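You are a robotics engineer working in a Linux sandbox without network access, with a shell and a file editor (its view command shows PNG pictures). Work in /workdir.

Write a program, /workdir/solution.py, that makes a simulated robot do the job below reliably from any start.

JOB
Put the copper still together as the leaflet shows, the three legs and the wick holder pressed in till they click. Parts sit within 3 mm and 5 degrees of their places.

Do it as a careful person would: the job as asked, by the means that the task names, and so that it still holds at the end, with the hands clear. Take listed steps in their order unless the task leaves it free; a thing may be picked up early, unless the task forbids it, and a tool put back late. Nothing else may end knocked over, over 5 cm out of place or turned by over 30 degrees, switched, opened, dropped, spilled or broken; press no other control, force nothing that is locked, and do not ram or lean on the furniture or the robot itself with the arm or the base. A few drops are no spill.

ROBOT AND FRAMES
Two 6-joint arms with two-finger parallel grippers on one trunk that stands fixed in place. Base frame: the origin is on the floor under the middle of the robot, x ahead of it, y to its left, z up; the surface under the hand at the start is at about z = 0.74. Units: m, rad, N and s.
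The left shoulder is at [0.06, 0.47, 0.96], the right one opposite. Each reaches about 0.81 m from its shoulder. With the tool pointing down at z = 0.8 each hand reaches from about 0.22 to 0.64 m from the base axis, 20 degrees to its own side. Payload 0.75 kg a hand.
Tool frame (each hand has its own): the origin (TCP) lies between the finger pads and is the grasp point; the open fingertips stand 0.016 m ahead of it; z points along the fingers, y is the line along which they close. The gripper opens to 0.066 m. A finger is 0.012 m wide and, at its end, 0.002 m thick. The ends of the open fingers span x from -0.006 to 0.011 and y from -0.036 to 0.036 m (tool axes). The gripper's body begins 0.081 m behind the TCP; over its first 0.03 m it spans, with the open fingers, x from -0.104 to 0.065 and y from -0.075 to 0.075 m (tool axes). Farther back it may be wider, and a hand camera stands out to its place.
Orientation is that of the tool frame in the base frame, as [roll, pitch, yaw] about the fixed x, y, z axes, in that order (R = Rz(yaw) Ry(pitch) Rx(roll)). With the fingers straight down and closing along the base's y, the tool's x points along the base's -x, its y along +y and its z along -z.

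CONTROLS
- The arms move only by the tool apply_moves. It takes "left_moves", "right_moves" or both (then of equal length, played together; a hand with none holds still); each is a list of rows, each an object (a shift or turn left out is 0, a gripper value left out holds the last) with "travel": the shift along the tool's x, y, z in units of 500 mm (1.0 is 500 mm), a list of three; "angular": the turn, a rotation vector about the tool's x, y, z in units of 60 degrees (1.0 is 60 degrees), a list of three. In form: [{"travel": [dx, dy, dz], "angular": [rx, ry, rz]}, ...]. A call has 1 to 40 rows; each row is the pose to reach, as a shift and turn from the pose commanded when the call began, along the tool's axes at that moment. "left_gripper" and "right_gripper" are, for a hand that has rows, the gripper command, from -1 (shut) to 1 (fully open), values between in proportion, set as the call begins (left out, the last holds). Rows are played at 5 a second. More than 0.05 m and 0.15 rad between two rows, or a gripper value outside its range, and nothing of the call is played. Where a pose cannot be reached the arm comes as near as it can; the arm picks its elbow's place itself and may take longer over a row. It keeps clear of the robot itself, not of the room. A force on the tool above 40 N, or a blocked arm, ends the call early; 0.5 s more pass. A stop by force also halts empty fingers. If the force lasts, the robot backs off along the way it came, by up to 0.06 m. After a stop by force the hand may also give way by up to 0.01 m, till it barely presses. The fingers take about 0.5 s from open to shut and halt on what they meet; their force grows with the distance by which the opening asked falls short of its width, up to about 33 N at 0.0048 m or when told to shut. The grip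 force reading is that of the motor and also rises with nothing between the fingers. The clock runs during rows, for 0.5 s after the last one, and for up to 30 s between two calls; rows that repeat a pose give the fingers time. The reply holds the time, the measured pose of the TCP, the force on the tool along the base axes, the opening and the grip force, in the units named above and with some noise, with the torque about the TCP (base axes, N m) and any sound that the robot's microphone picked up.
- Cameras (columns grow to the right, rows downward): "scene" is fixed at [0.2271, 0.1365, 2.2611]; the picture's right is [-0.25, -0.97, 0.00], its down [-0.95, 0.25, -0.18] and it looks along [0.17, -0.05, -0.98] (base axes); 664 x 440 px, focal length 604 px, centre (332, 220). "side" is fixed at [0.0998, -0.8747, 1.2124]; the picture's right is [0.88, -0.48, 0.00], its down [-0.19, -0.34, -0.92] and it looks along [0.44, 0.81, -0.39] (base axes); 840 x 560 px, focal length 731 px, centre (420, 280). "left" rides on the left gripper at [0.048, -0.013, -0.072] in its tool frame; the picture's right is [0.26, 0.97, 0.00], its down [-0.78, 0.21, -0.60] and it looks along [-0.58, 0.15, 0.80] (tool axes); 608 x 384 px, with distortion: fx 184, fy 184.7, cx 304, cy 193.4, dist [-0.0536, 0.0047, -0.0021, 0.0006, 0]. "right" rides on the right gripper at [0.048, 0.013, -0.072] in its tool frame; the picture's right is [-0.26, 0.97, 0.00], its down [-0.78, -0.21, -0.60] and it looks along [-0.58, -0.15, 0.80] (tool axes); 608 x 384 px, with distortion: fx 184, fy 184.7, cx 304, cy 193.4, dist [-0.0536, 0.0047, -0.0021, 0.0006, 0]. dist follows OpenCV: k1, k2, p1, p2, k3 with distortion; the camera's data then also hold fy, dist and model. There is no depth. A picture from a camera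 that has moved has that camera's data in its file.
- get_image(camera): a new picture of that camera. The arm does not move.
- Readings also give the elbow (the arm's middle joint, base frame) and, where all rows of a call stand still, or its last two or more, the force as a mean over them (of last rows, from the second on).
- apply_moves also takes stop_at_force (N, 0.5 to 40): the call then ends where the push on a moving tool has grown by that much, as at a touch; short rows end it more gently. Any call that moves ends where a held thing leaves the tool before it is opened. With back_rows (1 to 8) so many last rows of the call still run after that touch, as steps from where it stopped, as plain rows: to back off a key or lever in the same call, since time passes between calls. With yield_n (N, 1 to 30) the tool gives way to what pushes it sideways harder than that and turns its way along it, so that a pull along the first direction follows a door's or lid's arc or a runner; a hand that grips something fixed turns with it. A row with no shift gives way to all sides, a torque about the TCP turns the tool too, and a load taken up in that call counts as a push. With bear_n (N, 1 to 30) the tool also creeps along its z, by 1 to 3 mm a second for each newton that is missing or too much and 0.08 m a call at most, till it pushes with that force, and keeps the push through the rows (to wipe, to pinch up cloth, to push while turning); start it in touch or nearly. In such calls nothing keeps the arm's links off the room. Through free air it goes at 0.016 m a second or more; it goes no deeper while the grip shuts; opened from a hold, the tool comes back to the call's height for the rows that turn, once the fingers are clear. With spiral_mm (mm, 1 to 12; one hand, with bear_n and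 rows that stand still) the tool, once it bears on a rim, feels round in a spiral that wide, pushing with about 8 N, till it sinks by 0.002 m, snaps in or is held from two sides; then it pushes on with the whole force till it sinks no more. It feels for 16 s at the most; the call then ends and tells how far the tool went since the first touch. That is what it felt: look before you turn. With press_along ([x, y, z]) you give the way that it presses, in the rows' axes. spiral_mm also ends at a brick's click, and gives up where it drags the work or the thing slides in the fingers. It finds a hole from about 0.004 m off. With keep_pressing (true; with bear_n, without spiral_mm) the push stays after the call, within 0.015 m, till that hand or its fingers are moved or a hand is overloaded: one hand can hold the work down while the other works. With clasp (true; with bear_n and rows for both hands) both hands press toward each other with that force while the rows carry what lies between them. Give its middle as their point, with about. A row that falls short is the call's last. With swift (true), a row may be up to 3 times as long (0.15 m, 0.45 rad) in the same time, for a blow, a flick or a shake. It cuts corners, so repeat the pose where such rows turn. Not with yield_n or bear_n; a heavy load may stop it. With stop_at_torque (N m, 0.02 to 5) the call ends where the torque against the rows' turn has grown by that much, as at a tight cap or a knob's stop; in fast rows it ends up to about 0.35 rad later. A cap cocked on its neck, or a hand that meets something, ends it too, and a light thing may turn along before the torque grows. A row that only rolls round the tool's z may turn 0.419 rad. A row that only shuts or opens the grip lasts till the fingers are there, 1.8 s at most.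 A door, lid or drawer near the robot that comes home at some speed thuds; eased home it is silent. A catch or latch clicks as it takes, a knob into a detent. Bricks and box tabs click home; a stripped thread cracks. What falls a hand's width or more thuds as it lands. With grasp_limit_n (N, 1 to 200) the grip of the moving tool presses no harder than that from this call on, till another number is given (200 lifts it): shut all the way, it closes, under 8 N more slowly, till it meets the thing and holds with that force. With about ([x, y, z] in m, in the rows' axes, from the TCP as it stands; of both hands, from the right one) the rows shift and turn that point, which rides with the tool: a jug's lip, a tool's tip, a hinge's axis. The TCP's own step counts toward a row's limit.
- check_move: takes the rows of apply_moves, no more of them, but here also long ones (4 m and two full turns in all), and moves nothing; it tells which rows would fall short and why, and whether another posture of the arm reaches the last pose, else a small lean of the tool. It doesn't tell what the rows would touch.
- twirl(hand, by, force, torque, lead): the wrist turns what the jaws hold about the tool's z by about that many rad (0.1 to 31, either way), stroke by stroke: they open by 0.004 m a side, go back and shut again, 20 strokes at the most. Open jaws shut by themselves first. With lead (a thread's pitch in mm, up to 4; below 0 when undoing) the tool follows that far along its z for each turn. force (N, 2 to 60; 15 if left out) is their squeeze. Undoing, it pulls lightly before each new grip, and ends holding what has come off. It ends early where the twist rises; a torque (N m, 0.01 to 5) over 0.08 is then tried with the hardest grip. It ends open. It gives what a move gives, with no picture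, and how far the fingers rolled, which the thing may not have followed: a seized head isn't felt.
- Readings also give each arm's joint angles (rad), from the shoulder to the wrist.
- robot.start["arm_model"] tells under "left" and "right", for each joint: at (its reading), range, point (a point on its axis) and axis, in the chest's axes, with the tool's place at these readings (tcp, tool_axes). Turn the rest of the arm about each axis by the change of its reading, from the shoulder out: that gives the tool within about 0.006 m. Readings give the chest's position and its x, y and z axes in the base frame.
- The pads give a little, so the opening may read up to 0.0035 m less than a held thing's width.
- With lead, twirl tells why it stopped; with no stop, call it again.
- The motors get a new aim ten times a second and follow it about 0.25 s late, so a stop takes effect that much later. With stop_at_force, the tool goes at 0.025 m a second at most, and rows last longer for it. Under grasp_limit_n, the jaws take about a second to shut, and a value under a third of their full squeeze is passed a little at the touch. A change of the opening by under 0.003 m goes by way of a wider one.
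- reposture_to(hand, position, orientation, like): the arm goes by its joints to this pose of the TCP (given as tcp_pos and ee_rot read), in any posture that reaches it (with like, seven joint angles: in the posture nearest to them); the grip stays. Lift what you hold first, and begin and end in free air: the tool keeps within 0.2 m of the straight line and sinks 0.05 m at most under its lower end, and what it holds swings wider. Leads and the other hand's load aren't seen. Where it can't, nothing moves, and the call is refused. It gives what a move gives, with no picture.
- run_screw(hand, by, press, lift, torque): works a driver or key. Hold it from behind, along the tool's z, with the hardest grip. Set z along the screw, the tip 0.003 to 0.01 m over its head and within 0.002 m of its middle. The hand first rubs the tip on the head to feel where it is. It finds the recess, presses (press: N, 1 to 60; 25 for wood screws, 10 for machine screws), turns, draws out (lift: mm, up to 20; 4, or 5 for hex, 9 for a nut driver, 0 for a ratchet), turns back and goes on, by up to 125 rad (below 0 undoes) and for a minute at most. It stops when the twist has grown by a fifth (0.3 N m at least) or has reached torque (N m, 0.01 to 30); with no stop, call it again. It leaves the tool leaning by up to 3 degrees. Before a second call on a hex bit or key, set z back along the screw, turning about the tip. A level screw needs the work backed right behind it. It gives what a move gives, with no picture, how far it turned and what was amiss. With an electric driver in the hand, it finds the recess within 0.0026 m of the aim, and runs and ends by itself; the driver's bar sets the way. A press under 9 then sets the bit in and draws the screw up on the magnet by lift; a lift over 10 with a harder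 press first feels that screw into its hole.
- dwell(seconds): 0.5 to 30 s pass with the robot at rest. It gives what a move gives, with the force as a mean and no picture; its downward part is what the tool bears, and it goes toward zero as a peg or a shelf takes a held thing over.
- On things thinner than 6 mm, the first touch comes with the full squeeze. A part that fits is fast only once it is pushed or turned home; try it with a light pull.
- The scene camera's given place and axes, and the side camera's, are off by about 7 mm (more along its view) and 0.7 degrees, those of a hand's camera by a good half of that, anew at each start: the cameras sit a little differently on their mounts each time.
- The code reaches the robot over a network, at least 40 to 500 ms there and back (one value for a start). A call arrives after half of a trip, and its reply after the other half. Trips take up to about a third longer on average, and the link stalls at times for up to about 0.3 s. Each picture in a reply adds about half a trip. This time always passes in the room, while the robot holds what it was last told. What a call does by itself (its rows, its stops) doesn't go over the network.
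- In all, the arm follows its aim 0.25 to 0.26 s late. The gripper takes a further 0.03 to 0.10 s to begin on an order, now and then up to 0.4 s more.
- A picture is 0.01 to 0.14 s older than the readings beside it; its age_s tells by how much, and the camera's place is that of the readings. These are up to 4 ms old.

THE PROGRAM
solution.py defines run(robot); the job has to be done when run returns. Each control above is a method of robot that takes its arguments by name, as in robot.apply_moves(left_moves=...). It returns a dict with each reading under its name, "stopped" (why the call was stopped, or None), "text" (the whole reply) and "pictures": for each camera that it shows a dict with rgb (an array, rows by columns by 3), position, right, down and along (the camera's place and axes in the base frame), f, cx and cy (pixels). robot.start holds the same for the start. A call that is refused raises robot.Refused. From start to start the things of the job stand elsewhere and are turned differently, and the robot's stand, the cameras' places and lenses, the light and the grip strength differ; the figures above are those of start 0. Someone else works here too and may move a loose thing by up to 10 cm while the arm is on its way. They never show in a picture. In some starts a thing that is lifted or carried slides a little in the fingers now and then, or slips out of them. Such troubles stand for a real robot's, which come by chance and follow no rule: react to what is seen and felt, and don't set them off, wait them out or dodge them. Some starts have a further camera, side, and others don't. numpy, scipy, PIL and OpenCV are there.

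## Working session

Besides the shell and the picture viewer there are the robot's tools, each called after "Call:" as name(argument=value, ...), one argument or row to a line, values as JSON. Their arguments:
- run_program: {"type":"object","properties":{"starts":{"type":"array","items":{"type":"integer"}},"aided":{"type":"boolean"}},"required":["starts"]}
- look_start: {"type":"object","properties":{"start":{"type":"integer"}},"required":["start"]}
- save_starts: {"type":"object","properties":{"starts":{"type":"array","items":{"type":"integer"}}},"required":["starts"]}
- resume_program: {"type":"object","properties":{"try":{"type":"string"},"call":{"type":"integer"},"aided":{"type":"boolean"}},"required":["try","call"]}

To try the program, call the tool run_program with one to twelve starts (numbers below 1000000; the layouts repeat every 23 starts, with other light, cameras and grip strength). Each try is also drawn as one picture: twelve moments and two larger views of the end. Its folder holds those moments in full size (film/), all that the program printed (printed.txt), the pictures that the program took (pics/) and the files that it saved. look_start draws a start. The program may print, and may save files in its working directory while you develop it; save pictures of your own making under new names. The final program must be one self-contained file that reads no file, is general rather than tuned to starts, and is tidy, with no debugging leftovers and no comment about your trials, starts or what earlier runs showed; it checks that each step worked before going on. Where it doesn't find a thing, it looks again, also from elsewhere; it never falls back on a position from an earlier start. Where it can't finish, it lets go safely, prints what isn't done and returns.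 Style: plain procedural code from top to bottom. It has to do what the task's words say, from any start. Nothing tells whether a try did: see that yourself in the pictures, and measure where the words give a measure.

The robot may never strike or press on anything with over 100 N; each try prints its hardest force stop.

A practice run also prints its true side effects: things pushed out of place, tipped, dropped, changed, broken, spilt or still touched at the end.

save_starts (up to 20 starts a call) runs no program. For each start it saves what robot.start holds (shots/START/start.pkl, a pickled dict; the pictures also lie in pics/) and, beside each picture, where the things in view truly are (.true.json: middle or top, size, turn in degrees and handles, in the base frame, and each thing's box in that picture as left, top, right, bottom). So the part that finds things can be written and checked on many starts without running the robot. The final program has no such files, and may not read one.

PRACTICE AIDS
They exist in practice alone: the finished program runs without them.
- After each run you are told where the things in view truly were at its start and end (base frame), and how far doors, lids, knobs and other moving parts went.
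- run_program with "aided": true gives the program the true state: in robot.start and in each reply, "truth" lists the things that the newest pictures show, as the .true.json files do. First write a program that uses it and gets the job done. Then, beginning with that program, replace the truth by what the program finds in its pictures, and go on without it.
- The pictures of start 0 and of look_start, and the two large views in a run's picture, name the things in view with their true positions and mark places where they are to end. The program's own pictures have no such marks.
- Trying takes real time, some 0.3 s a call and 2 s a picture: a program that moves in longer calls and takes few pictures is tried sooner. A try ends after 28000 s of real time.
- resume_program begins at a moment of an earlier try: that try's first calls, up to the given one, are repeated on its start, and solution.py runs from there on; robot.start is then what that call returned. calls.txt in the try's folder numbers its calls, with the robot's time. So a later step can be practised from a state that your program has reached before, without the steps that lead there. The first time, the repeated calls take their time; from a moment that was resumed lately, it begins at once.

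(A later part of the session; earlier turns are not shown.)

```bash
cd /workdir; cat src/g_move.py
```

```text
# ---------------------------------------------------------------- moving the arms
# Friction leaves each joint behind its AIM by some slack, on the side it came from, so the aims lead by as much.

BAND, EASE = np.array([2.2, 3.5, 5.3, 3, 3.7, 3.3]) * 1e-3, np.array([1, 0.7, 2.5, 2, 3, 3]) * 1e-3
SAG = np.array([0, 10, 2, 0, 4, 0]) * 1e-3
MOUNT = {'left': frame((0.0483, -0.0128, -0.0727), rot((-0.5437, -0.4187, 1.2642))),
         'right': frame((0.0482, 0.0129, -0.0724), rot((-0.4481, -0.5824, 1.7593)))}
STIFFNESS = np.array([150, 240, 240, 25, 90, 10])
AIM, BIAS, READ, CLICKED = {}, {}, {}, set()


def slack(q):
    """How far friction holds each joint back; the shoulder's grows with the arm's reach."""
    out = np.linalg.norm(apply(links(q)[1], Z * FOREARM)[..., :2], axis=-1, keepdims=True)
    return BAND + 0.034 * out * np.eye(6)[1]


def listen(reply):
    if 'snap' in reply.get('text', ''):
        CLICKED.update(name for name in map(held, HANDS) if name in CLICKING)
    return reply


def note(reply):
    """Takes in the readings of a reply."""
    listen(reply)
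    for hand in HANDS:
        roll, pitch, yaw = reply[hand + '_ee_rot']
        READ[hand] = frame(reply[hand + '_tcp_pos']) @ about(2, yaw) @ about(1, pitch) @ about(0, roll)
        q = joints_for(inv(SHOULDER[hand]) @ READ[hand] @ screw(BIAS[hand]))
        if np.isnan(q).any():
            q = np.delete(reply[hand + '_joint angles'], 2) * ([-1, 1, 1, -1, 1, -1] if hand == 'left' else 1)
        if np.abs(q - JOINTS.get(hand, q)).max() > 0.005:
            loosen(hand, np.abs(q - JOINTS[hand]).max())
        JOINTS[hand], OPENING[hand] = q, reply[hand + '_opening']
        if held(hand) and OPENING[hand] < 0.0025:
            forget(held(hand))
    return reply


def send(robot, hand, aims, **options):
    """Plays rows through some joint aims."""
    for k in range(0, len(aims), 40):
        rows = [dict(travel=(D[:3, 3] / 0.5).tolist(), angular=(rotvec(D[:3, :3]) / (60 * DEG)).tolist())
                for D in inv(links(AIM[hand] - SAG)[2]) @ links(np.array(aims[k:k + 40]) - SAG)[2]]
        reply = note(robot.apply_moves(**{hand + '_moves': rows}, **options))
        AIM[hand] = aims[k + len(rows) - 1]
        if reply['stopped']:
            AIM[hand] = JOINTS[hand] + SAG
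            break
    return reply


def follow(robot, hand, postures, touching=False, **options):
    """Takes an arm through some postures, first taking up the slack of the joints that turn back."""
    postures = np.vstack([JOINTS[hand], postures])
    if not np.isfinite(postures).all():
        return dict(stopped='out of reach', text='')
    k = np.arange(len(postures))
    lead = slack(postures) * np.tanh((postures[np.minimum(k + 2, k[-1])] - postures[np.maximum(k - 4, 0)]) / EASE)
    aims = postures + lead
    aims = np.vstack([AIM[hand], aims[int(np.abs(aims[0] - AIM[hand]).max() < 0.009):]])
    while stride(hand, aims).max() > 0.042:
        step, u = spread(np.ceil(stride(hand, aims) / 0.04 + 1e-6).astype(int))
        aims = np.vstack([aims[0], aims[step] + (u + 0.5 / np.bincount(step)[step])[:, None] * np.diff(aims, axis=0)[step]])
    reply = send(robot, hand, [*aims[1:], aims[-1]], **options)
    if not touching:
        # Part of any miss is chance and passes, so after a short move only part of it is laid to the aim.
        AIM[hand] = AIM[hand] + min(1, 0.4 + 3 * np.ptp(postures, axis=0).max()) * (JOINTS[hand] + lead[-1] - AIM[hand])
    return reply


def glide(robot, hand, T, step=0.008, **options):
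    """Takes the tool along a straight line."""
    start = world(hand)
    count = int(max(np.linalg.norm((T - start)[:3, 3]), 0.15 * np.linalg.norm(rotvec(inv(start)[:3, :3] @ T[:3, :3]))) / step) + 1
    return follow(robot, hand, reach(hand, np.array([blend(start, T, (k + 1) / count) for k in range(count)])), **options)


def go(robot, hand, goal):
    """Takes an arm to a posture round whatever is in the way."""
    if np.abs(goal - JOINTS[hand]).max() < 0.02:
        return True
    way = find_way(hand, goal)
    return way is not None and not follow(robot, hand, way)['stopped']


def travel(robot, hand, goal, *then):
    """Like go, but the other arm is sent home if it bars the way or the postures that are to follow."""
    postures, points = np.array([goal, *then]), hand_skin(0.066, held(hand))
    if not np.isfinite(postures).all():
        return False
    maps = heights(things(), other(hand), [JOINTS[other(hand)]])
    alone = clearance(heights(things()), hand, postures, points)
    if np.any(clearance(maps, hand, postures, points) < np.minimum(alone, 0.017) - 0.001) or find_way(hand, goal) is None:
        go(robot, other(hand), HOME[other(hand)])
    return go(robot, hand, goal)


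def grip(robot, hand, opening):
    """Sets the fingers while the arm holds still, and waits until they have opened that far or have shut and stand still."""
    for _ in range(5):
        before = OPENING[hand]
        reply = send(robot, hand, [AIM[hand]] * 2, **{hand + '_gripper': float(opening / 0.033 - 1)})
        if abs(OPENING[hand] - opening) < 0.002 or opening == 0 and abs(OPENING[hand] - before) < 0.001:
            break
    return reply


def push(robot, hand, point, force):
    """Leads the joints by as much as makes the tool push straight down on a point with that force."""
    give = joint_twists(JOINTS[hand]).T @ np.r_[-Z, cross(point - SHOULDER[hand][:3, 3], -Z)] * force / STIFFNESS
    aim = JOINTS[hand] + give + slack(JOINTS[hand]) * np.tanh(give / EASE)
    return send(robot, hand, [(AIM[hand] + aim) / 2, aim, aim, aim])


def withdraw(robot, hand, rise=0.05):
    """Lifts what a hand holds, or lifts it clear of what is between its open fingers, as far as the arm reaches."""
    way = way_up(held(hand)) if held(hand) else way_out(world(hand))
    for share in (1, 0.7, 0.4):
        T = frame(share * rise * way) @ world(hand)
        if allowed(reach(hand, T)):
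            return glide(robot, hand, T)
    return follow(robot, hand, [raised(hand, JOINTS[hand], rise)])


# ---------------------------------------------------------------- looking

ASIDE = {hand: HOME[hand] * [-1.2, 1, 1, 1, 1, 1] for hand in HANDS}
TOUR = ((0.45, 0.2), (0.6, 0.16), (0.68, 0.38), (0.52, 0.42), (0.34, 0.42), (0.34, 0.14), (0.46, 0.02))
MISSES, USUAL, DONE = {}, {}, set()


def snap(robot, camera):
    """A new view. A hand's picture also gives that hand's pose more finely than the readings do."""
    picture = listen(robot.get_image(camera=camera))['pictures'][camera]
    if camera in HANDS:
        T = camera_pose(picture) @ inv(MOUNT[camera])
        BIAS[camera] = 0.5 * (BIAS[camera] + twist_of(inv(READ[camera]) @ T))
        q = joints_for(inv(SHOULDER[camera]) @ T)
        JOINTS[camera] = q if np.isfinite(q).all() else JOINTS[camera]
    elif camera + ' eye' not in POSE:
        enter(camera + ' eye', camera_pose(picture), (5, 5, 8), 0.6)
    return make_view(camera, picture)


def seek(views, name):
    """Lets a thing be farther off, in the ways that it can move, and searches for it. Gives its entries among the errors."""
    if PARENT[name] in HANDS:
        doubt(name, (5, 1, 5), (2, 8, 2), inv(POSE[name]) @ frame(PINCH))
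    else:
        doubt(name, *(((2, 2, 0), 1) if name in DONE else (4, 8) if name in PARTS else ((6, 6, 0), (0, 0, 3))))
    names = [part for part in things() if rides_with(part, name)]
    trials = [best_fit(views, names, 10, (18, 10, 5, 3))]
    for slide in (-12, -8, -4, 4, 8) if name in PARTS and name not in DONE else ():
        x = np.zeros(len(COV))
        x[SLOT[name]][:3] = slide * MM * world(name)[2, :3]
        trials.append(fit(views, names, (7, 4, 3), x))
    return max(trials, key=lambda result: result['score'])['x'][SLOT[name]]


def look(robot, cameras, keen=(), tries=1):
    """Takes pictures and brings the model into line with them. The things in keen get a wider search if they don't fit.
    Gives the share of each thing's edges that was found."""
    views, names = [snap(robot, camera) for camera in cameras], [name for name in things() if name != 'leaflet']
    result = best_fit(views, names, tries, (6, 3) if tries == 1 else (9, 5, 3))
    for name in keen:
        if result['match'].get(name, 1) < max(0.35, 0.85 * USUAL.get(name, 0.5)) and result['count'][name] > 25:
            kept, x = COV.copy(), result['x'].copy()
            x[SLOT[name]] = seek(views, name)
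            wider = fit(views, names, (4, 3), x)
            trace('wider', name, result['match'][name], wider['match'].get(name), wider['score'] - result['score'])
            if wider['match'].get(name, 0) > max(0.43, result['match'][name] + 0.05) and wider['score'] > result['score']:
                result = wider
            else:
                COV[:] = kept
    for name, match in accept(result)['match'].items():
        if result['count'][name] > 50 and match < 0.24:
            MISSES[name] = MISSES.get(name, 0) + 1
        elif result['count'][name] > 50 and match > 0.36:
            MISSES[name], USUAL[name] = 0, max(match, 0.9 * USUAL.get(name, 0))
    return result['match']


def look_at(robot, hand, point, fars=(0.15, 0.2, 0.27), downs=(20, 35, 50), unlike=()):
    """Brings a hand's camera where it sees a point well, from another side than some given eyes.
    A part that is missing may stand anywhere, so the hand keeps above its height."""
    tallest = max([2 * MIDDLE[name][2] for name in PARTS if name not in POSE], default=0)
    q, eyes, merit = lookouts(hand, point, fars, downs, np.maximum(heights(), np.float32(TABLE + tallest)))
    if len(q):
        near = [name for name in things() if name in PARTS and np.linalg.norm(centre(name) - point) < 0.02]
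        bodies = [(SOLIDS[name], world(name)) for name in things() if name not in near and PARENT[name] != hand]
        merit += 4 * visible(bodies, point + 0.012 * np.array([Z, X, -X, Y, -Y]), eyes) - 6 * np.linalg.norm(eyes - point, axis=1)
        for eye in unlike:
            merit += 2.5 * np.minimum(angle(eyes - point, eye - point), 0.7)
    return any(travel(robot, hand, q[k]) for k in np.argsort(-merit)[:3])


def nearer(point):
    return HANDS[int(point[1] < 0)]


def views_of(robot, hand, points, fars, downs, gauged=True):
    """A hand's view of each of some points, each from another side than the one before."""
    eyes = []
    for point in points:
        if look_at(robot, hand, point, fars, downs, eyes):
            view = snap(robot, hand)
            if gauged:
                accept(best_fit([view], things(), 3, (10, 6, 3)))
            eyes = [world(hand + ' eye')[:3, 3]]
            yield view


def tour(hand):
    return [np.array([x, y if hand == 'left' else -y, TABLE + 0.03]) for x, y in TOUR]


def examine(robot, name, T, earlier):
    """Looks from near at a place where a part may be, and takes it into the model if it is there.
    Faint evidence counts together with that of some earlier views. Gives the best trial."""
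    point = apply(T, MIDDLE[name])
    views = list(views_of(robot, nearer(point), [point] * 3, SIZE[name] + np.array([0.125, 0.155, 0.19]), (15, 30, 42)))
    near = BENCH[np.linalg.norm(BENCH - point[:2], axis=1) < 0.1]
    trial = recognise(name, views, [unroll(view) for view in views], near, [T], True, 15)[0]
    if name not in POSE and trial[0] > 0:
        trial = recognise(name, earlier + views, [], near[:0], [trial[2]], enough=18)[0]
    return trial


def overviews(robot, views):
    """Ever more views of the bench: those at hand, then one from above, then each hand's of its half."""
    if views:
        yield views
    for hand in HANDS:
        travel(robot, hand, ASIDE[hand])
    views = [snap(robot, 'scene')]
    yield views
    for hand in HANDS:
        views = views + list(views_of(robot, hand, tour(hand), (0.26, 0.32), (5, 18, 32)))
        travel(robot, hand, ASIDE[hand])
        yield views


def find(robot, name, views=()):
    """Looks for a thing anew all over the bench, and for a part from near wherever it seems to be."""
    riders, tried, trials = {part: POSE[part] for part in things() if PARENT[part] == name}, [], []
    for lost in (*riders, name):
        forget(lost)
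    MISSES[name] = 0
    for views in overviews(robot, views):
        sheets = [unroll(view) for view in views]
        if name not in PARTS:
            recognise(name, views, sheets, BENCH, enough=10 if len(views) == 1 else 30)
        for evidence, _, T in ranked(search(name, views, sheets, BENCH, True)) if name in PARTS else ():
            if name not in POSE and evidence > 0 and sum(np.linalg.norm(T[:3, 3] - P) < 0.04 for P in tried) < 1 + (evidence > 10):
                tried += [T[:3, 3]] * (1 + (len(views) > 1))
                trace('examine', name, evidence, T[:3, 3] * 1000, len(views))
                trials.append(examine(robot, name, T, views))
        if name in POSE:
            break
    if name in PARTS and name not in POSE:
        evidence, _, T = ranked(search_askew(name, views, sheets))[0]
        trace('askew', name, evidence, T[:3, 3] * 1000)
        trials += [examine(robot, name, T, views)] if evidence > 5 else []
        evidence, match, T = ranked(trials)[0]
        if name not in POSE and evidence > 6 and match > 0.33:
            enter(name, T, 2, 3)
    for part, T in riders.items() if name in POSE else ():
        enter(part, T, 1, 1, name)
    return name in POSE


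def confirm(robot, name):
    """Looks from two sides, if need be, whether a thing is where the model has it."""
    point, eyes = centre(name), []
    fars, downs = ((0.15, 0.2, 0.27), (20, 35, 50, 65)) if name in PARTS else ((0.26, 0.32), (5, 18, 32))
    for _ in range(2):
        if look_at(robot, nearer(point), point, fars, downs, eyes):
            eyes.append(world(nearer(point) + ' eye')[:3, 3])
            if look(robot, [nearer(point)], [name]).get(name, 0) > 0.33:
                return True
    return False


def review(robot):
    """Takes a closer look at the things whose edges were missed, and looks for those that are gone."""
    for name in things():
        if name in POSE and MISSES.get(name, 0) > (name in PARTS):
            trace('review', name, MISSES[name])
            place = POSE[name], 1, 1, PARENT[name]
            if not confirm(robot, name) and find(robot, name):
                DONE.discard(name)
            elif name not in POSE and (name in DONE or name in FURNITURE):
                enter(name, *place)  # it is nowhere else, so it is taken to be hidden
            MISSES[name] = 0


def begin(robot):
    """Sets up the model with what is known of any such robot, and swings the arms out of the view from above."""
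    for hand in HANDS:
        enter(hand + ' root', SHOULDER[hand], (5, 2, 1.5), (0.3, 0.6, 0.1))
        enter(hand + ' joints', np.zeros(6), (12, 8, 8), (1.8, 1.5, 2.2), hand + ' root')
        enter(hand + ' flange', EYE, 1, 0.4, hand + ' joints')
        enter(hand, EYE, 0.4, 0.09, hand + ' flange')
        enter(hand + ' eye', MOUNT[hand], (3, 3, 4.5), 0.3, hand)
        BIAS[hand] = np.zeros(6)
    note(robot.start)
    for hand in HANDS:
        AIM[hand] = JOINTS[hand]
        follow(robot, hand, [raised(hand, JOINTS[hand], 0.05), np.r_[JOINTS[hand][:1], HOME[hand][1:]], ASIDE[hand]], **{hand + '_gripper': 1})


def sketch(view):
    """Takes the large things into the model anew from a view from above."""
    for name in ('base', *FURNITURE):
        forget(name)
    sheets = [unroll(view)]
    for name in ('base', *FURNITURE):
        evidence, _, T = ranked(search(name, [view], sheets, BENCH))[0]
        if evidence > 4:
            enter(name, T, (20, 20, 0.2), (0.05, 0.05, 3))
    accept(fit([view], things(), (4, 3)))


def gauge_camera(hand, views):
    """Learns from a hand's views of its fingers, the trays and the base how its arm and camera are off.
    Each view alone makes a guess, and the guess that suits all of them best is taken."""
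    floors = [name for name in FLOORS if name in POSE]
    accept(best_fit(views[:2], [hand + ' finger', hand + ' thumb'], 8, (14, 8, 5, 3)))
    guesses = [best_fit([view], floors, 6, (24, 14, 8))['x'] for view in views]
    result = max((fit(views, floors, (14, 8, 5, 3), x) for x in guesses), key=lambda result: result['score'])
    trace('gauge', hand, result['score'], {k: round(v, 2) for k, v in result['match'].items()})
    accept(result)


def sort_out(views):
    """Makes sense of the views from a tour of the bench, the last of which is from above."""
    sketch(views[-1])
    for hand in HANDS:
        if own := [view for view in views if view['eye'] == hand + ' eye']:
            gauge_camera(hand, own)
    if 'leaflet' in POSE:
        doubt('leaflet', (12, 12, 0), (0, 0, 3))
        accept(best_fit(views, ['leaflet'], 4, (14, 8, 5, 3)))
    sheets = [unroll(view) for view in views]
    for name in FLOORS:
        guesses = [world(name) @ at(x, y) for x, y in ((0, 0), (9, 0), (-9, 0), (0, 9), (0, -9)) if name in POSE]
        recognise(name, views, sheets, BENCH, guesses)
    for name in sorted(PARTS, key=lambda part: (part not in HOLDERS, -SIZE[part])):
        recognise(name, views, sheets, BENCH, [world(tray) @ T for tray, T in HOLDERS.get(name, ()) if tray in POSE])


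def survey(robot):
    """Looks over the bench from above and with each hand, and finds the things on it."""
    sketch(snap(robot, 'scene'))
    views = []
    for hand in HANDS:
        views += views_of(robot, hand, tour(hand), (0.3, 0.34), (5, 18, 32), gauged=False)
        travel(robot, hand, ASIDE[hand])
    views.append(snap(robot, 'scene'))
    sort_out(views)
    for name in ('base', *PARTS):
        if name not in POSE:
            find(robot, name, views)
```

```bash
cd /workdir; cat src/f_plan.py
```

```text
# ---------------------------------------------------------------- room to move

CELL, CORNER, MARGINS = 0.002, np.array([-0.14, -0.9]), np.float32([2, 6, 10, 18, 34]) * np.float32(MM)
# The very tips are left off, so that they may come down on the table.
FINGER_SKIN = np.minimum(np.vstack([skin(FINGERS[1][:1], 0.006), skin(FINGERS[1][1:2], 0.012)]), [1, 1, 0.0143])
GRIPPER_SKIN, LIMB_SKIN, TRUNK_SKIN = skin(GRIPPER + HOUSING, 0.016), skin(LIMB, 0.03), skin(TRUNK, 0.004)
LEVERS = np.array([0.5, 0.5, 0.4, 0.15, 0.2, 0.1])
HOME = {'left': np.array([-0.5, -0.6, 2.05, 0, 1.4, 0]), 'right': np.array([0.5, -0.6, 2.05, 0, 1.4, 0])}


def hand_skin(opening, load=None):
    """Points on the gripper, and on what it holds, in the tool's frame."""
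    finger = FINGER_SKIN + Y * opening / 2
    carried = [apply(POSE[load], skin(SOLIDS[load], 0.008))] if load else []
    return np.vstack([finger, finger * [1, -1, 1], GRIPPER_SKIN, *carried])


def arm_skin(hand, q, points):
    fore = POSE[hand + ' root'] @ links(q)[1]
    return np.concatenate([apply(tool_at(hand, q), points), apply(fore, LIMB_SKIN)], -2)


def cells(P):
    i, j = np.moveaxis(((P[..., :2] - CORNER) / CELL).astype(int), -1, 0)
    return np.clip(i, 0, 599), np.clip(j, 0, 899)


def heights(without=(), arm=None, postures=(), opening=0.066):
    """Maps of how high everything stands, each widened by one of the margins. An arm may count too, in some postures."""
    top, disc = np.full((600, 900), TABLE, np.float32), cv2.getStructuringElement(cv2.MORPH_ELLIPSE, (5, 5))
    for q in postures:
        upper = POSE[arm + ' root'] @ links(q)[0] @ frame(R=swing(Z, unit(UPPER_ARM)))
        P = np.vstack([arm_skin(arm, q, hand_skin(opening, None if held(arm) in without else held(arm))), apply(upper, LIMB_SKIN)])
        np.maximum.at(top, cells(P), np.float32(P[:, 2] + 0.01))
    top = cv2.dilate(top, np.ones((15, 15)))
    standing = [name for name in things() if name not in without and PARENT[name] not in HANDS]
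    P = np.vstack([TRUNK_SKIN] + [apply(world(name), SKIN[name]) for name in standing])
    np.maximum.at(top, cells(P), np.float32(P[:, 2]))
    maps = [cv2.dilate(top, np.ones((3, 3)))]
    for growth in np.diff(MARGINS):
        maps.append(cv2.dilate(maps[-1], disc, iterations=round(growth / 2 / CELL)))
    return cv2.merge(maps)


def clearance(maps, hand, q, points):
    """For each posture, how far the arm stays above or beside all that is in the maps."""
    gaps = [np.zeros(0)]
    for k in range(0, len(q), 50):
        P = arm_skin(hand, q[k:k + 50], points)
        room = np.minimum(np.float32(P[..., 2:]) - maps[cells(P)], MARGINS)
        gaps.append(np.maximum.reduce(list(np.moveaxis(room, -1, 0))).min(1))
    return np.concatenate(gaps)


def strain(q):
    """How awkward postures are: twisted, stretched or near a limit."""
    tight = np.maximum(0, 1 - np.minimum(q - LOWEST, HIGHEST - q) / [0.3, 0.1, 0.4, 0.5, 0.3, 0.4])
    return np.where(allowed(q), (q[..., 3] / 1.6) ** 2 + (q[..., 5] / 2.2) ** 2 + 2 * np.sum(tight ** 2, -1), np.inf)


def stride(hand, q):
    """The length of each step between postures, with turns counted at 0.3 m."""
    T = tool_at(hand, q)
    turn = np.arccos(np.clip((np.sum(T[1:, :3, :3] * T[:-1, :3, :3], (1, 2)) - 1) / 2, -1, 1))
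    return np.maximum(np.linalg.norm(np.diff(T[:, :3, 3], axis=0), axis=1), 0.3 * turn)


def raised(hand, q, rise):
    """A posture that much higher up, drawn in where the arm doesn't reach straight above."""
    T = frame(Z * rise) @ tool_at(hand, q)
    drawn_in = q - np.eye(6)[1] * rise / np.linalg.norm((T - SHOULDER[hand])[:2, 3])
    return next((up for up in (reach(hand, T), drawn_in, (q + drawn_in) / 2) if allowed(up)), q)


def within_bench():
    """A map of how far places lie inside the outline of the trays and the base, where the table is sure to be."""
    floors = np.vstack([apply(world(floor), SKIN[floor]) for floor in FLOORS if floor in POSE])
    between = cv2.fillConvexPoly(np.zeros((600, 900), np.uint8), cv2.convexHull(np.int32(cells(floors)[::-1]).T.copy()), 1)
    return (cv2.distanceTransform(between, cv2.DIST_L2, 5) - cv2.distanceTransform(1 - between, cv2.DIST_L2, 5)) * CELL


def steps_along(corners):
    """Postures at short steps along a way with these corners, and the leg that each is on."""
    leg, u = spread(np.ceil(np.abs(np.diff(corners, axis=0)) @ LEVERS / 0.02 + 1e-6).astype(int))
    return corners[leg] + u[:, None] * np.diff(corners, axis=0)[leg], leg


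def low_way(hand, goal, maps, points, needed):
    """The corners of a way that carries a part low over the bench and round other things rather than over them.
    It is the cheapest one through a lattice of places along, beside and above the straight line."""
    name, start = held(hand), JOINTS[hand]
    load = POSE[name] @ frame(MIDDLE[name])
    a, b = apply(tool_at(hand, np.array([start, goal])), load[:3, 3])
    last = 1 + int(max(np.linalg.norm((b - a)[:2]), 0.2 * np.abs(goal - start)[3:].max()) / 0.03)
    nodes = np.vstack([[0, 0, 0], [last, 0, (b - a)[2] / 0.025], np.mgrid[:last + 1, -5:6, -5:14].reshape(3, -1).T])
    u = nodes[:, :1] / last
    T = tool_at(hand, start + u * (goal - start)) @ load
    T[:, :3, 3] = a + u * (b - a) * [1, 1, 0] + 0.03 * nodes[:, 1:2] * unit(cross(Z, b - a)) + 0.025 * nodes[:, 2:] * Z
    q = reach(hand, T @ inv(load))
    q[:, 3:] = np.clip(q[:, 3:], LOWEST[3:] + 0.01, HIGHEST[3:] - 0.01)
    keep = 2 + np.flatnonzero(allowed(q[2:]) & (T[2:, 2, 3] > TABLE + 0.03) & (T[2:, 2, 3] < max(a[2], b[2]) + 0.15))
    gap = clearance(maps, hand, q[keep], points)
    keep, gap = (x[gap > np.minimum(needed(q[keep]), 0.018) - 0.001] for x in (keep, gap))
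    q, nodes, gap = np.vstack([start, goal, q[keep]]), nodes[[0, 1, *keep]], np.r_[0.02, 0.02, gap]
    P = apply(tool_at(hand, q), load[:3, 3])
    cost = (1 + 30 * (P[:, 2] - TABLE - SIZE[name] / 2) + 4 * (maps[cells(P)][:, -1] > TABLE + 0.03)
            + 10 * np.clip(0.4 - within_bench()[cells(P)] / 0.1, 0, 1) + 250 * (MARGINS[-1] - gap))
    i, j = KDTree(nodes).query_pairs(1.8, output_type='ndarray').T
    i, j = (k[np.abs(q[i] - q[j]).max(1) < 0.5] for k in (i, j))
    weights = (np.linalg.norm((q[i] - q[j]) * LEVERS, axis=1) + 1e-4) * (cost[i] + cost[j])
    for _ in range(12):
        onward, way = dijkstra(csr_matrix((weights, (i, j)), (len(q),) * 2), False, 1, True)[1], [0]
        while onward[way[-1]] >= 0:
            way.append(onward[way[-1]])
        if way[-1] != 1:
            return []
        postures, leg = steps_along(q[way])
        tight = leg[clearance(maps, hand, postures, points) < np.minimum(needed(postures), 0.018) - 0.001]
        if len(tight) == 0:
            break
        for k in np.unique(tight):
            weights[(i == min(way[k:k + 2])) & (j == max(way[k:k + 2]))] *= 20
    return [q[way]]


def plain_ways(hand, goal):
    """The corners of ways that rise, swing over and come down, the shortest first."""
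    ways = []
    for first in (0, 0.04, 0.09, 0.16, 0.25):
        for last in (0, 0.04, 0.09, 0.16, 0.25):
            a, b = raised(hand, JOINTS[hand], first), raised(hand, goal, last)
            drawn_in = np.r_[(a + b)[:1] / 2, HOME[hand][1:3], (a + b)[3:] / 2]
            for via in ([], [raised(hand, (a + b) / 2, 0.08)], [drawn_in], [np.r_[a[:1], drawn_in[1:]], np.r_[b[:1], drawn_in[1:]]]):
                ways.append(np.array([JOINTS[hand], a, *via, b, goal]))
    return sorted(ways, key=lambda corners: np.sum(np.abs(np.diff(corners, axis=0)) @ LEVERS))


def find_way(hand, goal):
    """Postures along a free way to a goal, spaced by the room there is; None if there is no such way."""
    maps = heights((), other(hand), [JOINTS[other(hand)]])
    start, points = JOINTS[hand], hand_skin(OPENING[hand], held(hand))
    if not np.isfinite(goal).all():
        return None
    cramped = min(0.002, clearance(heights(), hand, start[None], points)[0])
    ends = np.maximum(clearance(maps, hand, np.array([start, goal]), points), [cramped, 0.002])

    def needed(q):
        apart = tool_at(hand, q)[:, None, :3, 3] - tool_at(hand, np.array([start, goal]))[:, :3, 3]
        return np.min(ends + 0.25 * np.linalg.norm(apart, axis=2), 1)

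    low, best = low_way(hand, goal, maps, points, needed) if held(hand) else [], (0.45, None)
    for k, corners in enumerate(low + plain_ways(hand, goal)):
        q = np.vstack([start, steps_along(corners)[0], goal])
        gap, need = clearance(maps, hand, q, points), needed(q)
        room = np.min(np.where(gap >= need - 0.001, 1, (gap + 0.006) / np.clip(need + 0.006, 0.006, 0.04)))
        if room > best[0]:
            best = room, (q, gap)
        if room > (0.55 if k < len(low) else 0.99):
            break
    if best[1] is None:
        return None
    q, gap = best[1]
    rows = np.r_[0, np.cumsum(stride(hand, q) / np.clip(np.minimum(gap[1:], gap[:-1]) + 0.004, 0.012, 0.036) + 1e-6)]
    at_rows = rows[-1] * (1 - (1 - np.linspace(0, 1, int(rows[-1] * 1.15) + 3)[1:]) ** 1.15)
    return np.stack([np.interp(at_rows, rows, column) for column in q.T], 1)


# ---------------------------------------------------------------- where to look from

def lookouts(hand, point, fars, downs, maps):
    """Postures that show a point clear of the fingers: joints, camera places, how good each is."""
    far, down, bearing, roll = (a.ravel() for a in np.meshgrid(fars, np.radians(downs), np.arange(24) * 15 * DEG, [-0.7, 0, 0.7]))
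    T = frame(point) @ about(2, bearing) @ about(1, np.pi - down) @ about(2, roll)
    T[:, :3, 3] -= far[:, None] * T[:, :3, 2]
    q = reach(hand, T @ inv(frame(POSE[hand + ' eye'][:3, 3], rot(-16 * DEG * Y))))
    q, eyes = q[allowed(q)], T[allowed(q), :3, 3]
    gap = clearance(maps, hand, q, hand_skin(0.066, held(hand)))
    merit = 60 * gap - strain(q) - 0.3 * np.abs(q - JOINTS[hand]).max(1)
    return q[gap > 0.017], eyes[gap > 0.017], merit[gap > 0.017]


def visible(bodies, points, eyes):
    """The share of some points that each eye sees."""
    return np.mean([cast(bodies, p, unit(eyes - p))[0] > np.linalg.norm(eyes - p, axis=1) for p in points], 0)


# ---------------------------------------------------------------- how to hold a part

PINCH = np.array([3.0, 0, 9]) * MM
LEANS = np.r_[0, np.outer([10, 18, 25, 32, 40, 47, 55, 65, 78, 90, 105, 120, 135, 150, 165], [1, -1]).ravel(), 180]
FAR_LEANS = np.outer([40, 44, 48, 52, 56, 60], [1, -1]).ravel()
BACK_LEANS = np.outer([120, 124, 128, 132, 136, 140, 150, 165], [1, -1]).ravel()


def grips_at(site, width, turns=(0,), leans=LEANS, cost=0.0, short=0.0):
    """Tool poses that pinch a part across the z axis of a site, or that much short of it, each with the part's width
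    there and a cost."""
    poses = [site @ about(2, turn * DEG) @ about(1, np.pi - lean * DEG) @ frame(-PINCH - short * MM * Z) for turn in turns for lean in leans]
    return [(T, width * MM, cost + 2 * (T[2, 2] + 1)) for T in poses]


def ring_grips(leans, **more):
    return sum((grips_at(at(yaw=a) @ at(43.5, 0, 4), 21, (90, -90), leans, **more) for a in (0, 20, 40, 60, 80, 100)), [])


def pipe_grips(x, z, slope, **more):
    return grips_at(at(x, 0, z) @ about(1, (90 + slope) * DEG), 11.4, range(0, 360, 15), np.outer([50, 70, 90, 110, 130], [1, -1]).ravel(), **more)


def clear_of(name, grip):
    """Whether the fingers, opened a little, and the gripper's body stay off the part they are to hold."""
    P = apply(grip[0], hand_skin(min(0.066, grip[1] + 0.005)))
    P = P[np.linalg.norm(P - MIDDLE[name], axis=1) < SIZE[name] + 0.01]
    return all(distance(solid, apply(inv(solid['place']), P)).min() > 0.0005 for solid in SOLIDS[name] if solid['hides'])


GRIPS = {'burner': grips_at(at(z=19), 48) + grips_at(at(z=24), 48, leans=FAR_LEANS, cost=1, short=4)
         + grips_at(at(z=38), 22, leans=FAR_LEANS, cost=2, short=1),
         'wick holder': grips_at(at(z=14.5), 23.6) + grips_at(at(z=26.5), 6.8, cost=6)
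         + grips_at(at(z=4), 12, leans=BACK_LEANS, cost=9, short=4),
         **{leg: grips_at(at(z=66), 16) + grips_at(at(z=62), 16, leans=LEANS[9:], cost=0.5, short=3) for leg in LEGS},
         'ring': ring_grips(LEANS[:13]) + ring_grips([0], cost=1, short=3.7) + ring_grips([12, -12], cost=1.5, short=4.9),
         'pot': grips_at(at(z=63), 56.8),
         'grid': grips_at(at(z=23), 14) + grips_at(at(z=1), 50, leans=LEANS[13:], cost=3),
         'column': grips_at(at(z=33), 56.8),
         'onion head': grips_at(at(z=50), 19) + grips_at(at(z=48), 19, leans=LEANS[13:], cost=1, short=3)
         + grips_at(at(z=3), 50.8, leans=BACK_LEANS, cost=3, short=3),
         'bottle': grips_at(at(z=29), 36) + grips_at(at(z=57), 17.6, cost=0.3),
         'funnel': grips_at(at(z=34), 38) + grips_at(at(z=28.5), 38, leans=BACK_LEANS, cost=1, short=3)
         + grips_at(at(z=4), 8.6, leans=BACK_LEANS, cost=2),
         'bracket': grips_at(at(0, 52, 21), 21.8, (0, 180)) + grips_at(at(0, 52, 21), 21.8, (90, -90), cost=0.3)
         + grips_at(at(0, 52, 24), 30.8, (45, 135, 225, 315), FAR_LEANS, cost=3)
         + grips_at(at(0, 52, 5), 21.8, (90, -90), BACK_LEANS, cost=2)
         + sum((grips_at(at(yaw=a) @ at(0, 32.9, 7.6), 6.2, (0, 180), LEANS[:13], cost=12) for a in (-65, -40, 40, 65)), [])
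         + sum((grips_at(at(yaw=a) @ at(0, 32.9, 0), 6.2, (0, 180), BACK_LEANS, cost=12) for a in (-90, -65, 65, 90)), []),
         'cooling pot': grips_at(at(z=65), 57.4),
         'coil': grips_at(at(z=82), 19) + grips_at(at(z=35), 50, cost=3),
         'pipe': pipe_grips(-8, 47.6, 9.6) + pipe_grips(-42, 49.9, -3.6, cost=1) + pipe_grips(22, 42.5, 9.6, cost=1)
         + pipe_grips(-8, 47.6, 9.6, cost=1, short=3),
         'thermometer': grips_at(at(z=21), 30) + grips_at(at(z=18.5), 30, leans=LEANS[11:], cost=0.3)
         + grips_at(at(z=14.5), 30, leans=BACK_LEANS, cost=1, short=3)}
GRIPS = {name: [np.array(column) for column in zip(*[grip for grip in grips if clear_of(name, grip)])] for name, grips in GRIPS.items()}


def likenesses(name):
    """The turns about its own z that leave a part as it is."""
    count = 36 if name in ROUND else 3 if name == 'ring' else 1
    return about(2, np.arange(count) * 2 * np.pi / count)


def way_out(T):
    """The way up from a grip that keeps a part between the fingers."""
    return unit(Z - T[..., 2:3, 1] * T[..., :3, 1])


def way_up(name):
    """The way to lift a part: straight up, or at a slant if it would take a loose neighbour along."""
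    near = [part for part in PARTS if PARENT.get(part, 'lost') is None and np.linalg.norm(centre(part) - centre(name)) < 0.15]

    def room(way):
        P = np.vstack([apply(frame(way * rise) @ world(name), SKIN[name]) for rise in np.arange(1, 7) * 0.008])
        return min([distance(solid, apply(inv(world(part) @ solid['place']), P)).min()
                    for part in near for solid in SOLIDS[part] if solid['hides']], default=1)

    return Z if name in HOLDERS or room(Z) > 0 else max([Z, *unit(2 * Z + level(np.arange(8) * 45 * DEG))], key=room)


def openings(width):
    """How far to open the fingers about a part, with room to spare and without."""
    return np.minimum(0.066, width + np.array([0.016, 0.008]))


def opening_at(hand, q, name, width):
    """The wider of the two openings, if there is room for it in that posture."""
    wide, narrow = openings(width)
    return wide if clearance(heights([name]), hand, q[None], hand_skin(wide))[0] > 0.003 else narrow


def grip_merits(hand, T, width, maps, rise=0.05):
    """How good tool poses are for coming down to from that high; minus infinity where they won't do."""
    merit, above = np.full(len(T), -np.inf), T.copy()
    above[:, :3, 3] += rise * way_out(T)
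    q, over = reach(hand, T), reach(hand, above)
    cost = np.maximum(strain(q), strain(over)) + 10 * (np.abs(q - over).max(1) > 0.8)
    wide, narrow = (hand_skin(opening) for opening in openings(width))
    k = np.flatnonzero(cost < 6)
    k = k[clearance(maps, hand, q[k], narrow) > 0.0019]
    gap = clearance(maps, hand, (q + over)[k] / 2, narrow)
    merit[k] = np.where(gap > 0.0019, -cost[k] - 0.01 / np.maximum(np.minimum(gap, clearance(maps, hand, q[k], wide)), 0.002), -np.inf)
    return merit


def grip_table(hand, name, pose, maps, rise=0.05, wanted=True):
    """For each grip of a part at a pose: how good it is at best, and the tool's pose in the part's frame for that."""
    poses, widths, _ = GRIPS[name]
    G = likenesses(name) @ poses[:, None]
    T = pose @ G
    merit = np.full(G.shape[:2], -np.inf)
    for width in np.unique(widths):
        k = (T[..., 2, 2] < 0.1) & ((widths == width) & wanted)[:, None]
        if k.any():
            merit[k] = grip_merits(hand, T[k], width, maps, rise)
    return merit.max(1), G[np.arange(len(G)), merit.argmax(1)]


def resting_poses(name, maps, far_from=(), steady=True):
    """Poses in which a part could be put by for a moment, on flat spots with room round them, among the trays and the base."""
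    table = np.uint8(within_bench() > -0.025)
    room = np.max([cv2.distanceTransform(table * (np.abs(maps[..., 0] - floor) < 0.003), cv2.DIST_L2, 5)
                   for floor in (TABLE, TABLE + 0.008)], 0) * CELL
    spots = BENCH[room[cells(BENCH)] > 0.006]
    merit = np.minimum(room[cells(spots)] - SIZE[name], 0.03) - 0.07 * np.linalg.norm(spots - [0.36, 0], axis=1)
    for point in far_from:
        merit[np.linalg.norm(spots - point[:2], axis=1) < 0.19] = -np.inf
    for _ in range(12):
        spot = spots[merit.argmax()]
        merit[np.linalg.norm(spots - spot, axis=1) < 0.06] = -np.inf
        for tilt in [tilt for tilt in [0] * (name != 'pipe' or not steady) + other_rests(name) if tilt < 2.5]:
            for yaw in np.arange(1 if name in ROUND and tilt == 0 else 12) * 30 * DEG:
                pose = frame([*spot, ground(spot) + rest_height(name, tilt)]) @ lying(name, yaw, tilt)
                P = apply(pose, SKIN[name])
                low = P[:, 2] < P[:, 2].min() + 0.011
                if room[cells(P[low])].min() > 0.006 and np.all(P[~low, 2] > maps[cells(P[~low])][:, 2]):
                    yield pose


def grip_tables(name, maps):
    """For each hand, the tables for taking a part from where it is and for putting it on its seat."""
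    holder = PARENT[name]
    about_it = heights([name], holder, [JOINTS[holder]], OPENING[holder]) if holder in HANDS else maps
    return ({hand: grip_table(hand, name, squared(world(name)), about_it, wanted=hand != holder) for hand in HANDS},
            {hand: grip_table(hand, name, seat(name), maps, STEPS[name][2] * MM + 0.022)[0] - GRIPS[name][2] for hand in HANDS})


def detours(name, last, maps):
    """For each hand, how good each grip is for putting a part by where a new one takes it to its seat."""
    merits = {hand: -np.inf for hand in HANDS}
    for pose in list(resting_poses(name, maps))[:60]:
        here = {hand: grip_table(hand, name, pose, maps)[0] for hand in HANDS}
        onward = max((here[hand] + last[hand]).max() for hand in HANDS)
        merits = {hand: np.maximum(merits[hand], here[hand] + onward - 3) for hand in HANDS}
    return merits


def best_of(*choices):
    return max(choices, key=lambda choice: choice[0])


def best_plan(name, first, merits, pose):
    total, hand = max([(first[hand][0] + merits[hand], hand) for hand in HANDS], key=lambda pair: pair[0].max())
    return total.max(), dict(hand=hand, grip=first[hand][1][total.argmax()], width=GRIPS[name][1][total.argmax()], halfway=pose)


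def plans_by_table(name, first, last, maps, far_from):
    """Plans to put a part by where a new grip takes it to its seat, or at least does better."""
    for pose in resting_poses(name, maps, far_from):
        here = {hand: grip_table(hand, name, pose, maps, wanted=np.isfinite(np.maximum(first[hand][0], last[hand])))[0] for hand in HANDS}
        merit, plan = best_plan(name, first, {hand: here[hand] - GRIPS[name][2] / 2 for hand in HANDS}, pose)
        onward = max((here[hand] + last[hand]).max() for hand in HANDS)
        hope = -30 - 10 * angle(pose[:3, 2], Z) - 30 * np.linalg.norm(pose[:2, 3] - [0.36, 0])
        yield merit + max(onward, hope) - 3 - 3 * (name in TOTTERING and pose[2, 2] > 0.99), plan


def plans_by_hand(name, first, last, maps, place):
    """Plans to hold a part out for the other hand, which takes it at another place and from another side."""
    poses, widths, _ = GRIPS[name]
    tips, bodies = (np.linalg.norm(P - P[:, None], axis=2) for P in (apply(poses, PINCH), apply(poses, -0.12 * Z)))
    apart = 300 * np.minimum(tips, 0.06) + 100 * np.minimum(bodies, 0.22)
    tilts = [EYE] if world(name)[2, 2] > -0.5 else about(0, np.radians([-90, 90]))
    for hand in HANDS:
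        taker = other(hand)
        for turn in [about(2, yaw) @ tilt for yaw in np.arange(12) * 30 * DEG for tilt in tilts]:
            pose = frame(place) @ turn @ frame(-MIDDLE[name])
            here, grips = grip_table(hand, name, pose, maps, wanted=np.isfinite(first[hand][0]))
            giving = first[hand][0] + here
            taking = grip_table(taker, name, pose, maps, wanted=np.isfinite(last[taker]))[0] + last[taker]
            promise = giving + np.max(taking + apart, 1)
            for k in [k for k in np.argsort(-promise)[:4] if np.isfinite(promise[k])]:
                held_out = heights([name], hand, [reach(hand, pose @ grips[k])], widths[k])
                onward = grip_table(taker, name, pose, held_out, wanted=np.isfinite(taking))[0] + last[taker]
                plan = dict(hand=hand, grip=first[hand][1][k], width=widths[k], halfway=pose @ grips[k] @ inv(first[hand][1][k]))
                yield giving[k] + onward.max() - 6, dict(plan, held_out=True)


def plan_carry(name, far_from=()):
    """How to take a part to its seat, or else halfway: to a pose from which a new grip does better, or far from
    some points. Gives the hand, its pose in the part's frame, the width there and that halfway pose, or None."""
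    maps, held_out = heights([name]), PARENT[name] in HANDS
    first, last = grip_tables(name, maps)
    best = best_plan(name, first, last, None) if len(far_from) == 0 else (-np.inf, None)
    if best[0] < (-40 if held_out else -9) and any(np.isfinite(first[hand][0]).any() for hand in HANDS):
        for choice in plans_by_table(name, first, last, maps, far_from):
            best = best_of(best, choice)
            if best[0] > -8:
                break
        for place in MEETING_PLACES if name in HANDED and not held_out and len(far_from) == 0 else ():
            if best[0] < -15 - 10 * (place is not MEETING_PLACES[0]):
                best = best_of(best, *plans_by_hand(name, first, last, maps, place))
            if best[0] < -35:
                best = best_of(best, *plans_by_hand(name, first, detours(name, last, maps), maps, place))
    trace('plan', name, best[1] and best[1]['hand'], best[0], best[1] and best[1]['halfway'] is not None and best[1]['halfway'][:3, 2:].T.ravel() * 100)
    return best[1] if np.isfinite(best[0]) else None


def in_the_way(name):
    """The fewest loose parts without which the hands would get at a part and at its seat."""
    def free(gone):
        first, last = grip_tables(name, heights([name, *gone]))
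        return max(first[hand][0].max() for hand in HANDS) + max(last[hand].max() for hand in HANDS) > -np.inf

    gone = [part for part in PARTS if part != name and PARENT.get(part, 'lost') is None]
    if not free(gone):
        return []
    for part in sorted(gone, key=lambda part: (part not in HOLDERS, -np.linalg.norm(centre(part) - centre(name)))):
        if free(set(gone) - {part}):
            gone.remove(part)
    return gone


# ---------------------------------------------------------------- the leaflet's steps: what each part sits on, where, how deep

STEPS = {'burner': ('base', at(*POT_AXIS, 16.8), 5.4), 'wick holder': ('burner', at(z=30), 8),
         **{leg: ('base', at(*POT_AXIS + hole, 11), 11.2) for leg, hole in zip(LEGS, LEG_HOLES)},
         'ring': ('base', at(*POT_AXIS, 89.2), 9), 'pot': ('ring', at(z=-2.7), 7.7), 'grid': ('pot', at(z=54.4), 15.6),
         'column': ('pot', at(z=60), 10), 'onion head': ('column', at(z=35.4), 10.6),
         'bottle': ('base', at(*COOLER_AXIS, 17), 5.2), 'funnel': ('bottle', at(z=46.5), 13.5),
         'bracket': ('base', at(*COOLER_AXIS, 140.6), 33.4), 'cooling pot': ('bracket', at(z=-36.3), 43.9),
         'coil': ('cooling pot', at(z=14.4), 63.6), 'pipe': ('coil', at(-72.5, 0, 78.5), 9.5),
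         'thermometer': ('pipe', at(-72.5, 0, 56.1), 13.7)}
HANDED, MEETING_PLACES = ('grid', 'funnel', 'bracket', 'pipe'), ((0.35, 0, 0.95), (0.3, 0, 1.07))
CLICKING, TOTTERING = ('wick holder', *LEGS), ('wick holder', 'funnel', 'cooling pot', 'thermometer', *LEGS)
FEET = {name: np.zeros((1, 3)) for name in PARTS}
FEET.update(ring=np.c_[LEG_HOLES, np.zeros(3)] * MM, bracket=np.array([[0, 52, 0], [0, 26, 0]]) * MM,
            pipe=np.array([[-72.5, 0, 27.7], [72.5, 0, 0]]) * MM)


def squared(T, within=4):
    """A pose set upright if it is so within some degrees."""
    return T if angle(T[:3, 2], Z) > within * DEG else frame(T[:3, 3], swing(T[:3, 2], Z) @ T[:3, :3])


def seat(name):
    """Where a part belongs, on its support as that stands now. The pipe spans from the onion head to the coil."""
    support, place, _ = STEPS[name]
    if name == 'pipe':
        head, coil = apply(world('onion head'), Z * 0.053), apply(world('coil'), Z * 0.088)
        return frame((head + coil) / 2 - Z * 0.0234) @ about(2, heading(coil - head))
    return squared(world(support) @ place, 90)
```

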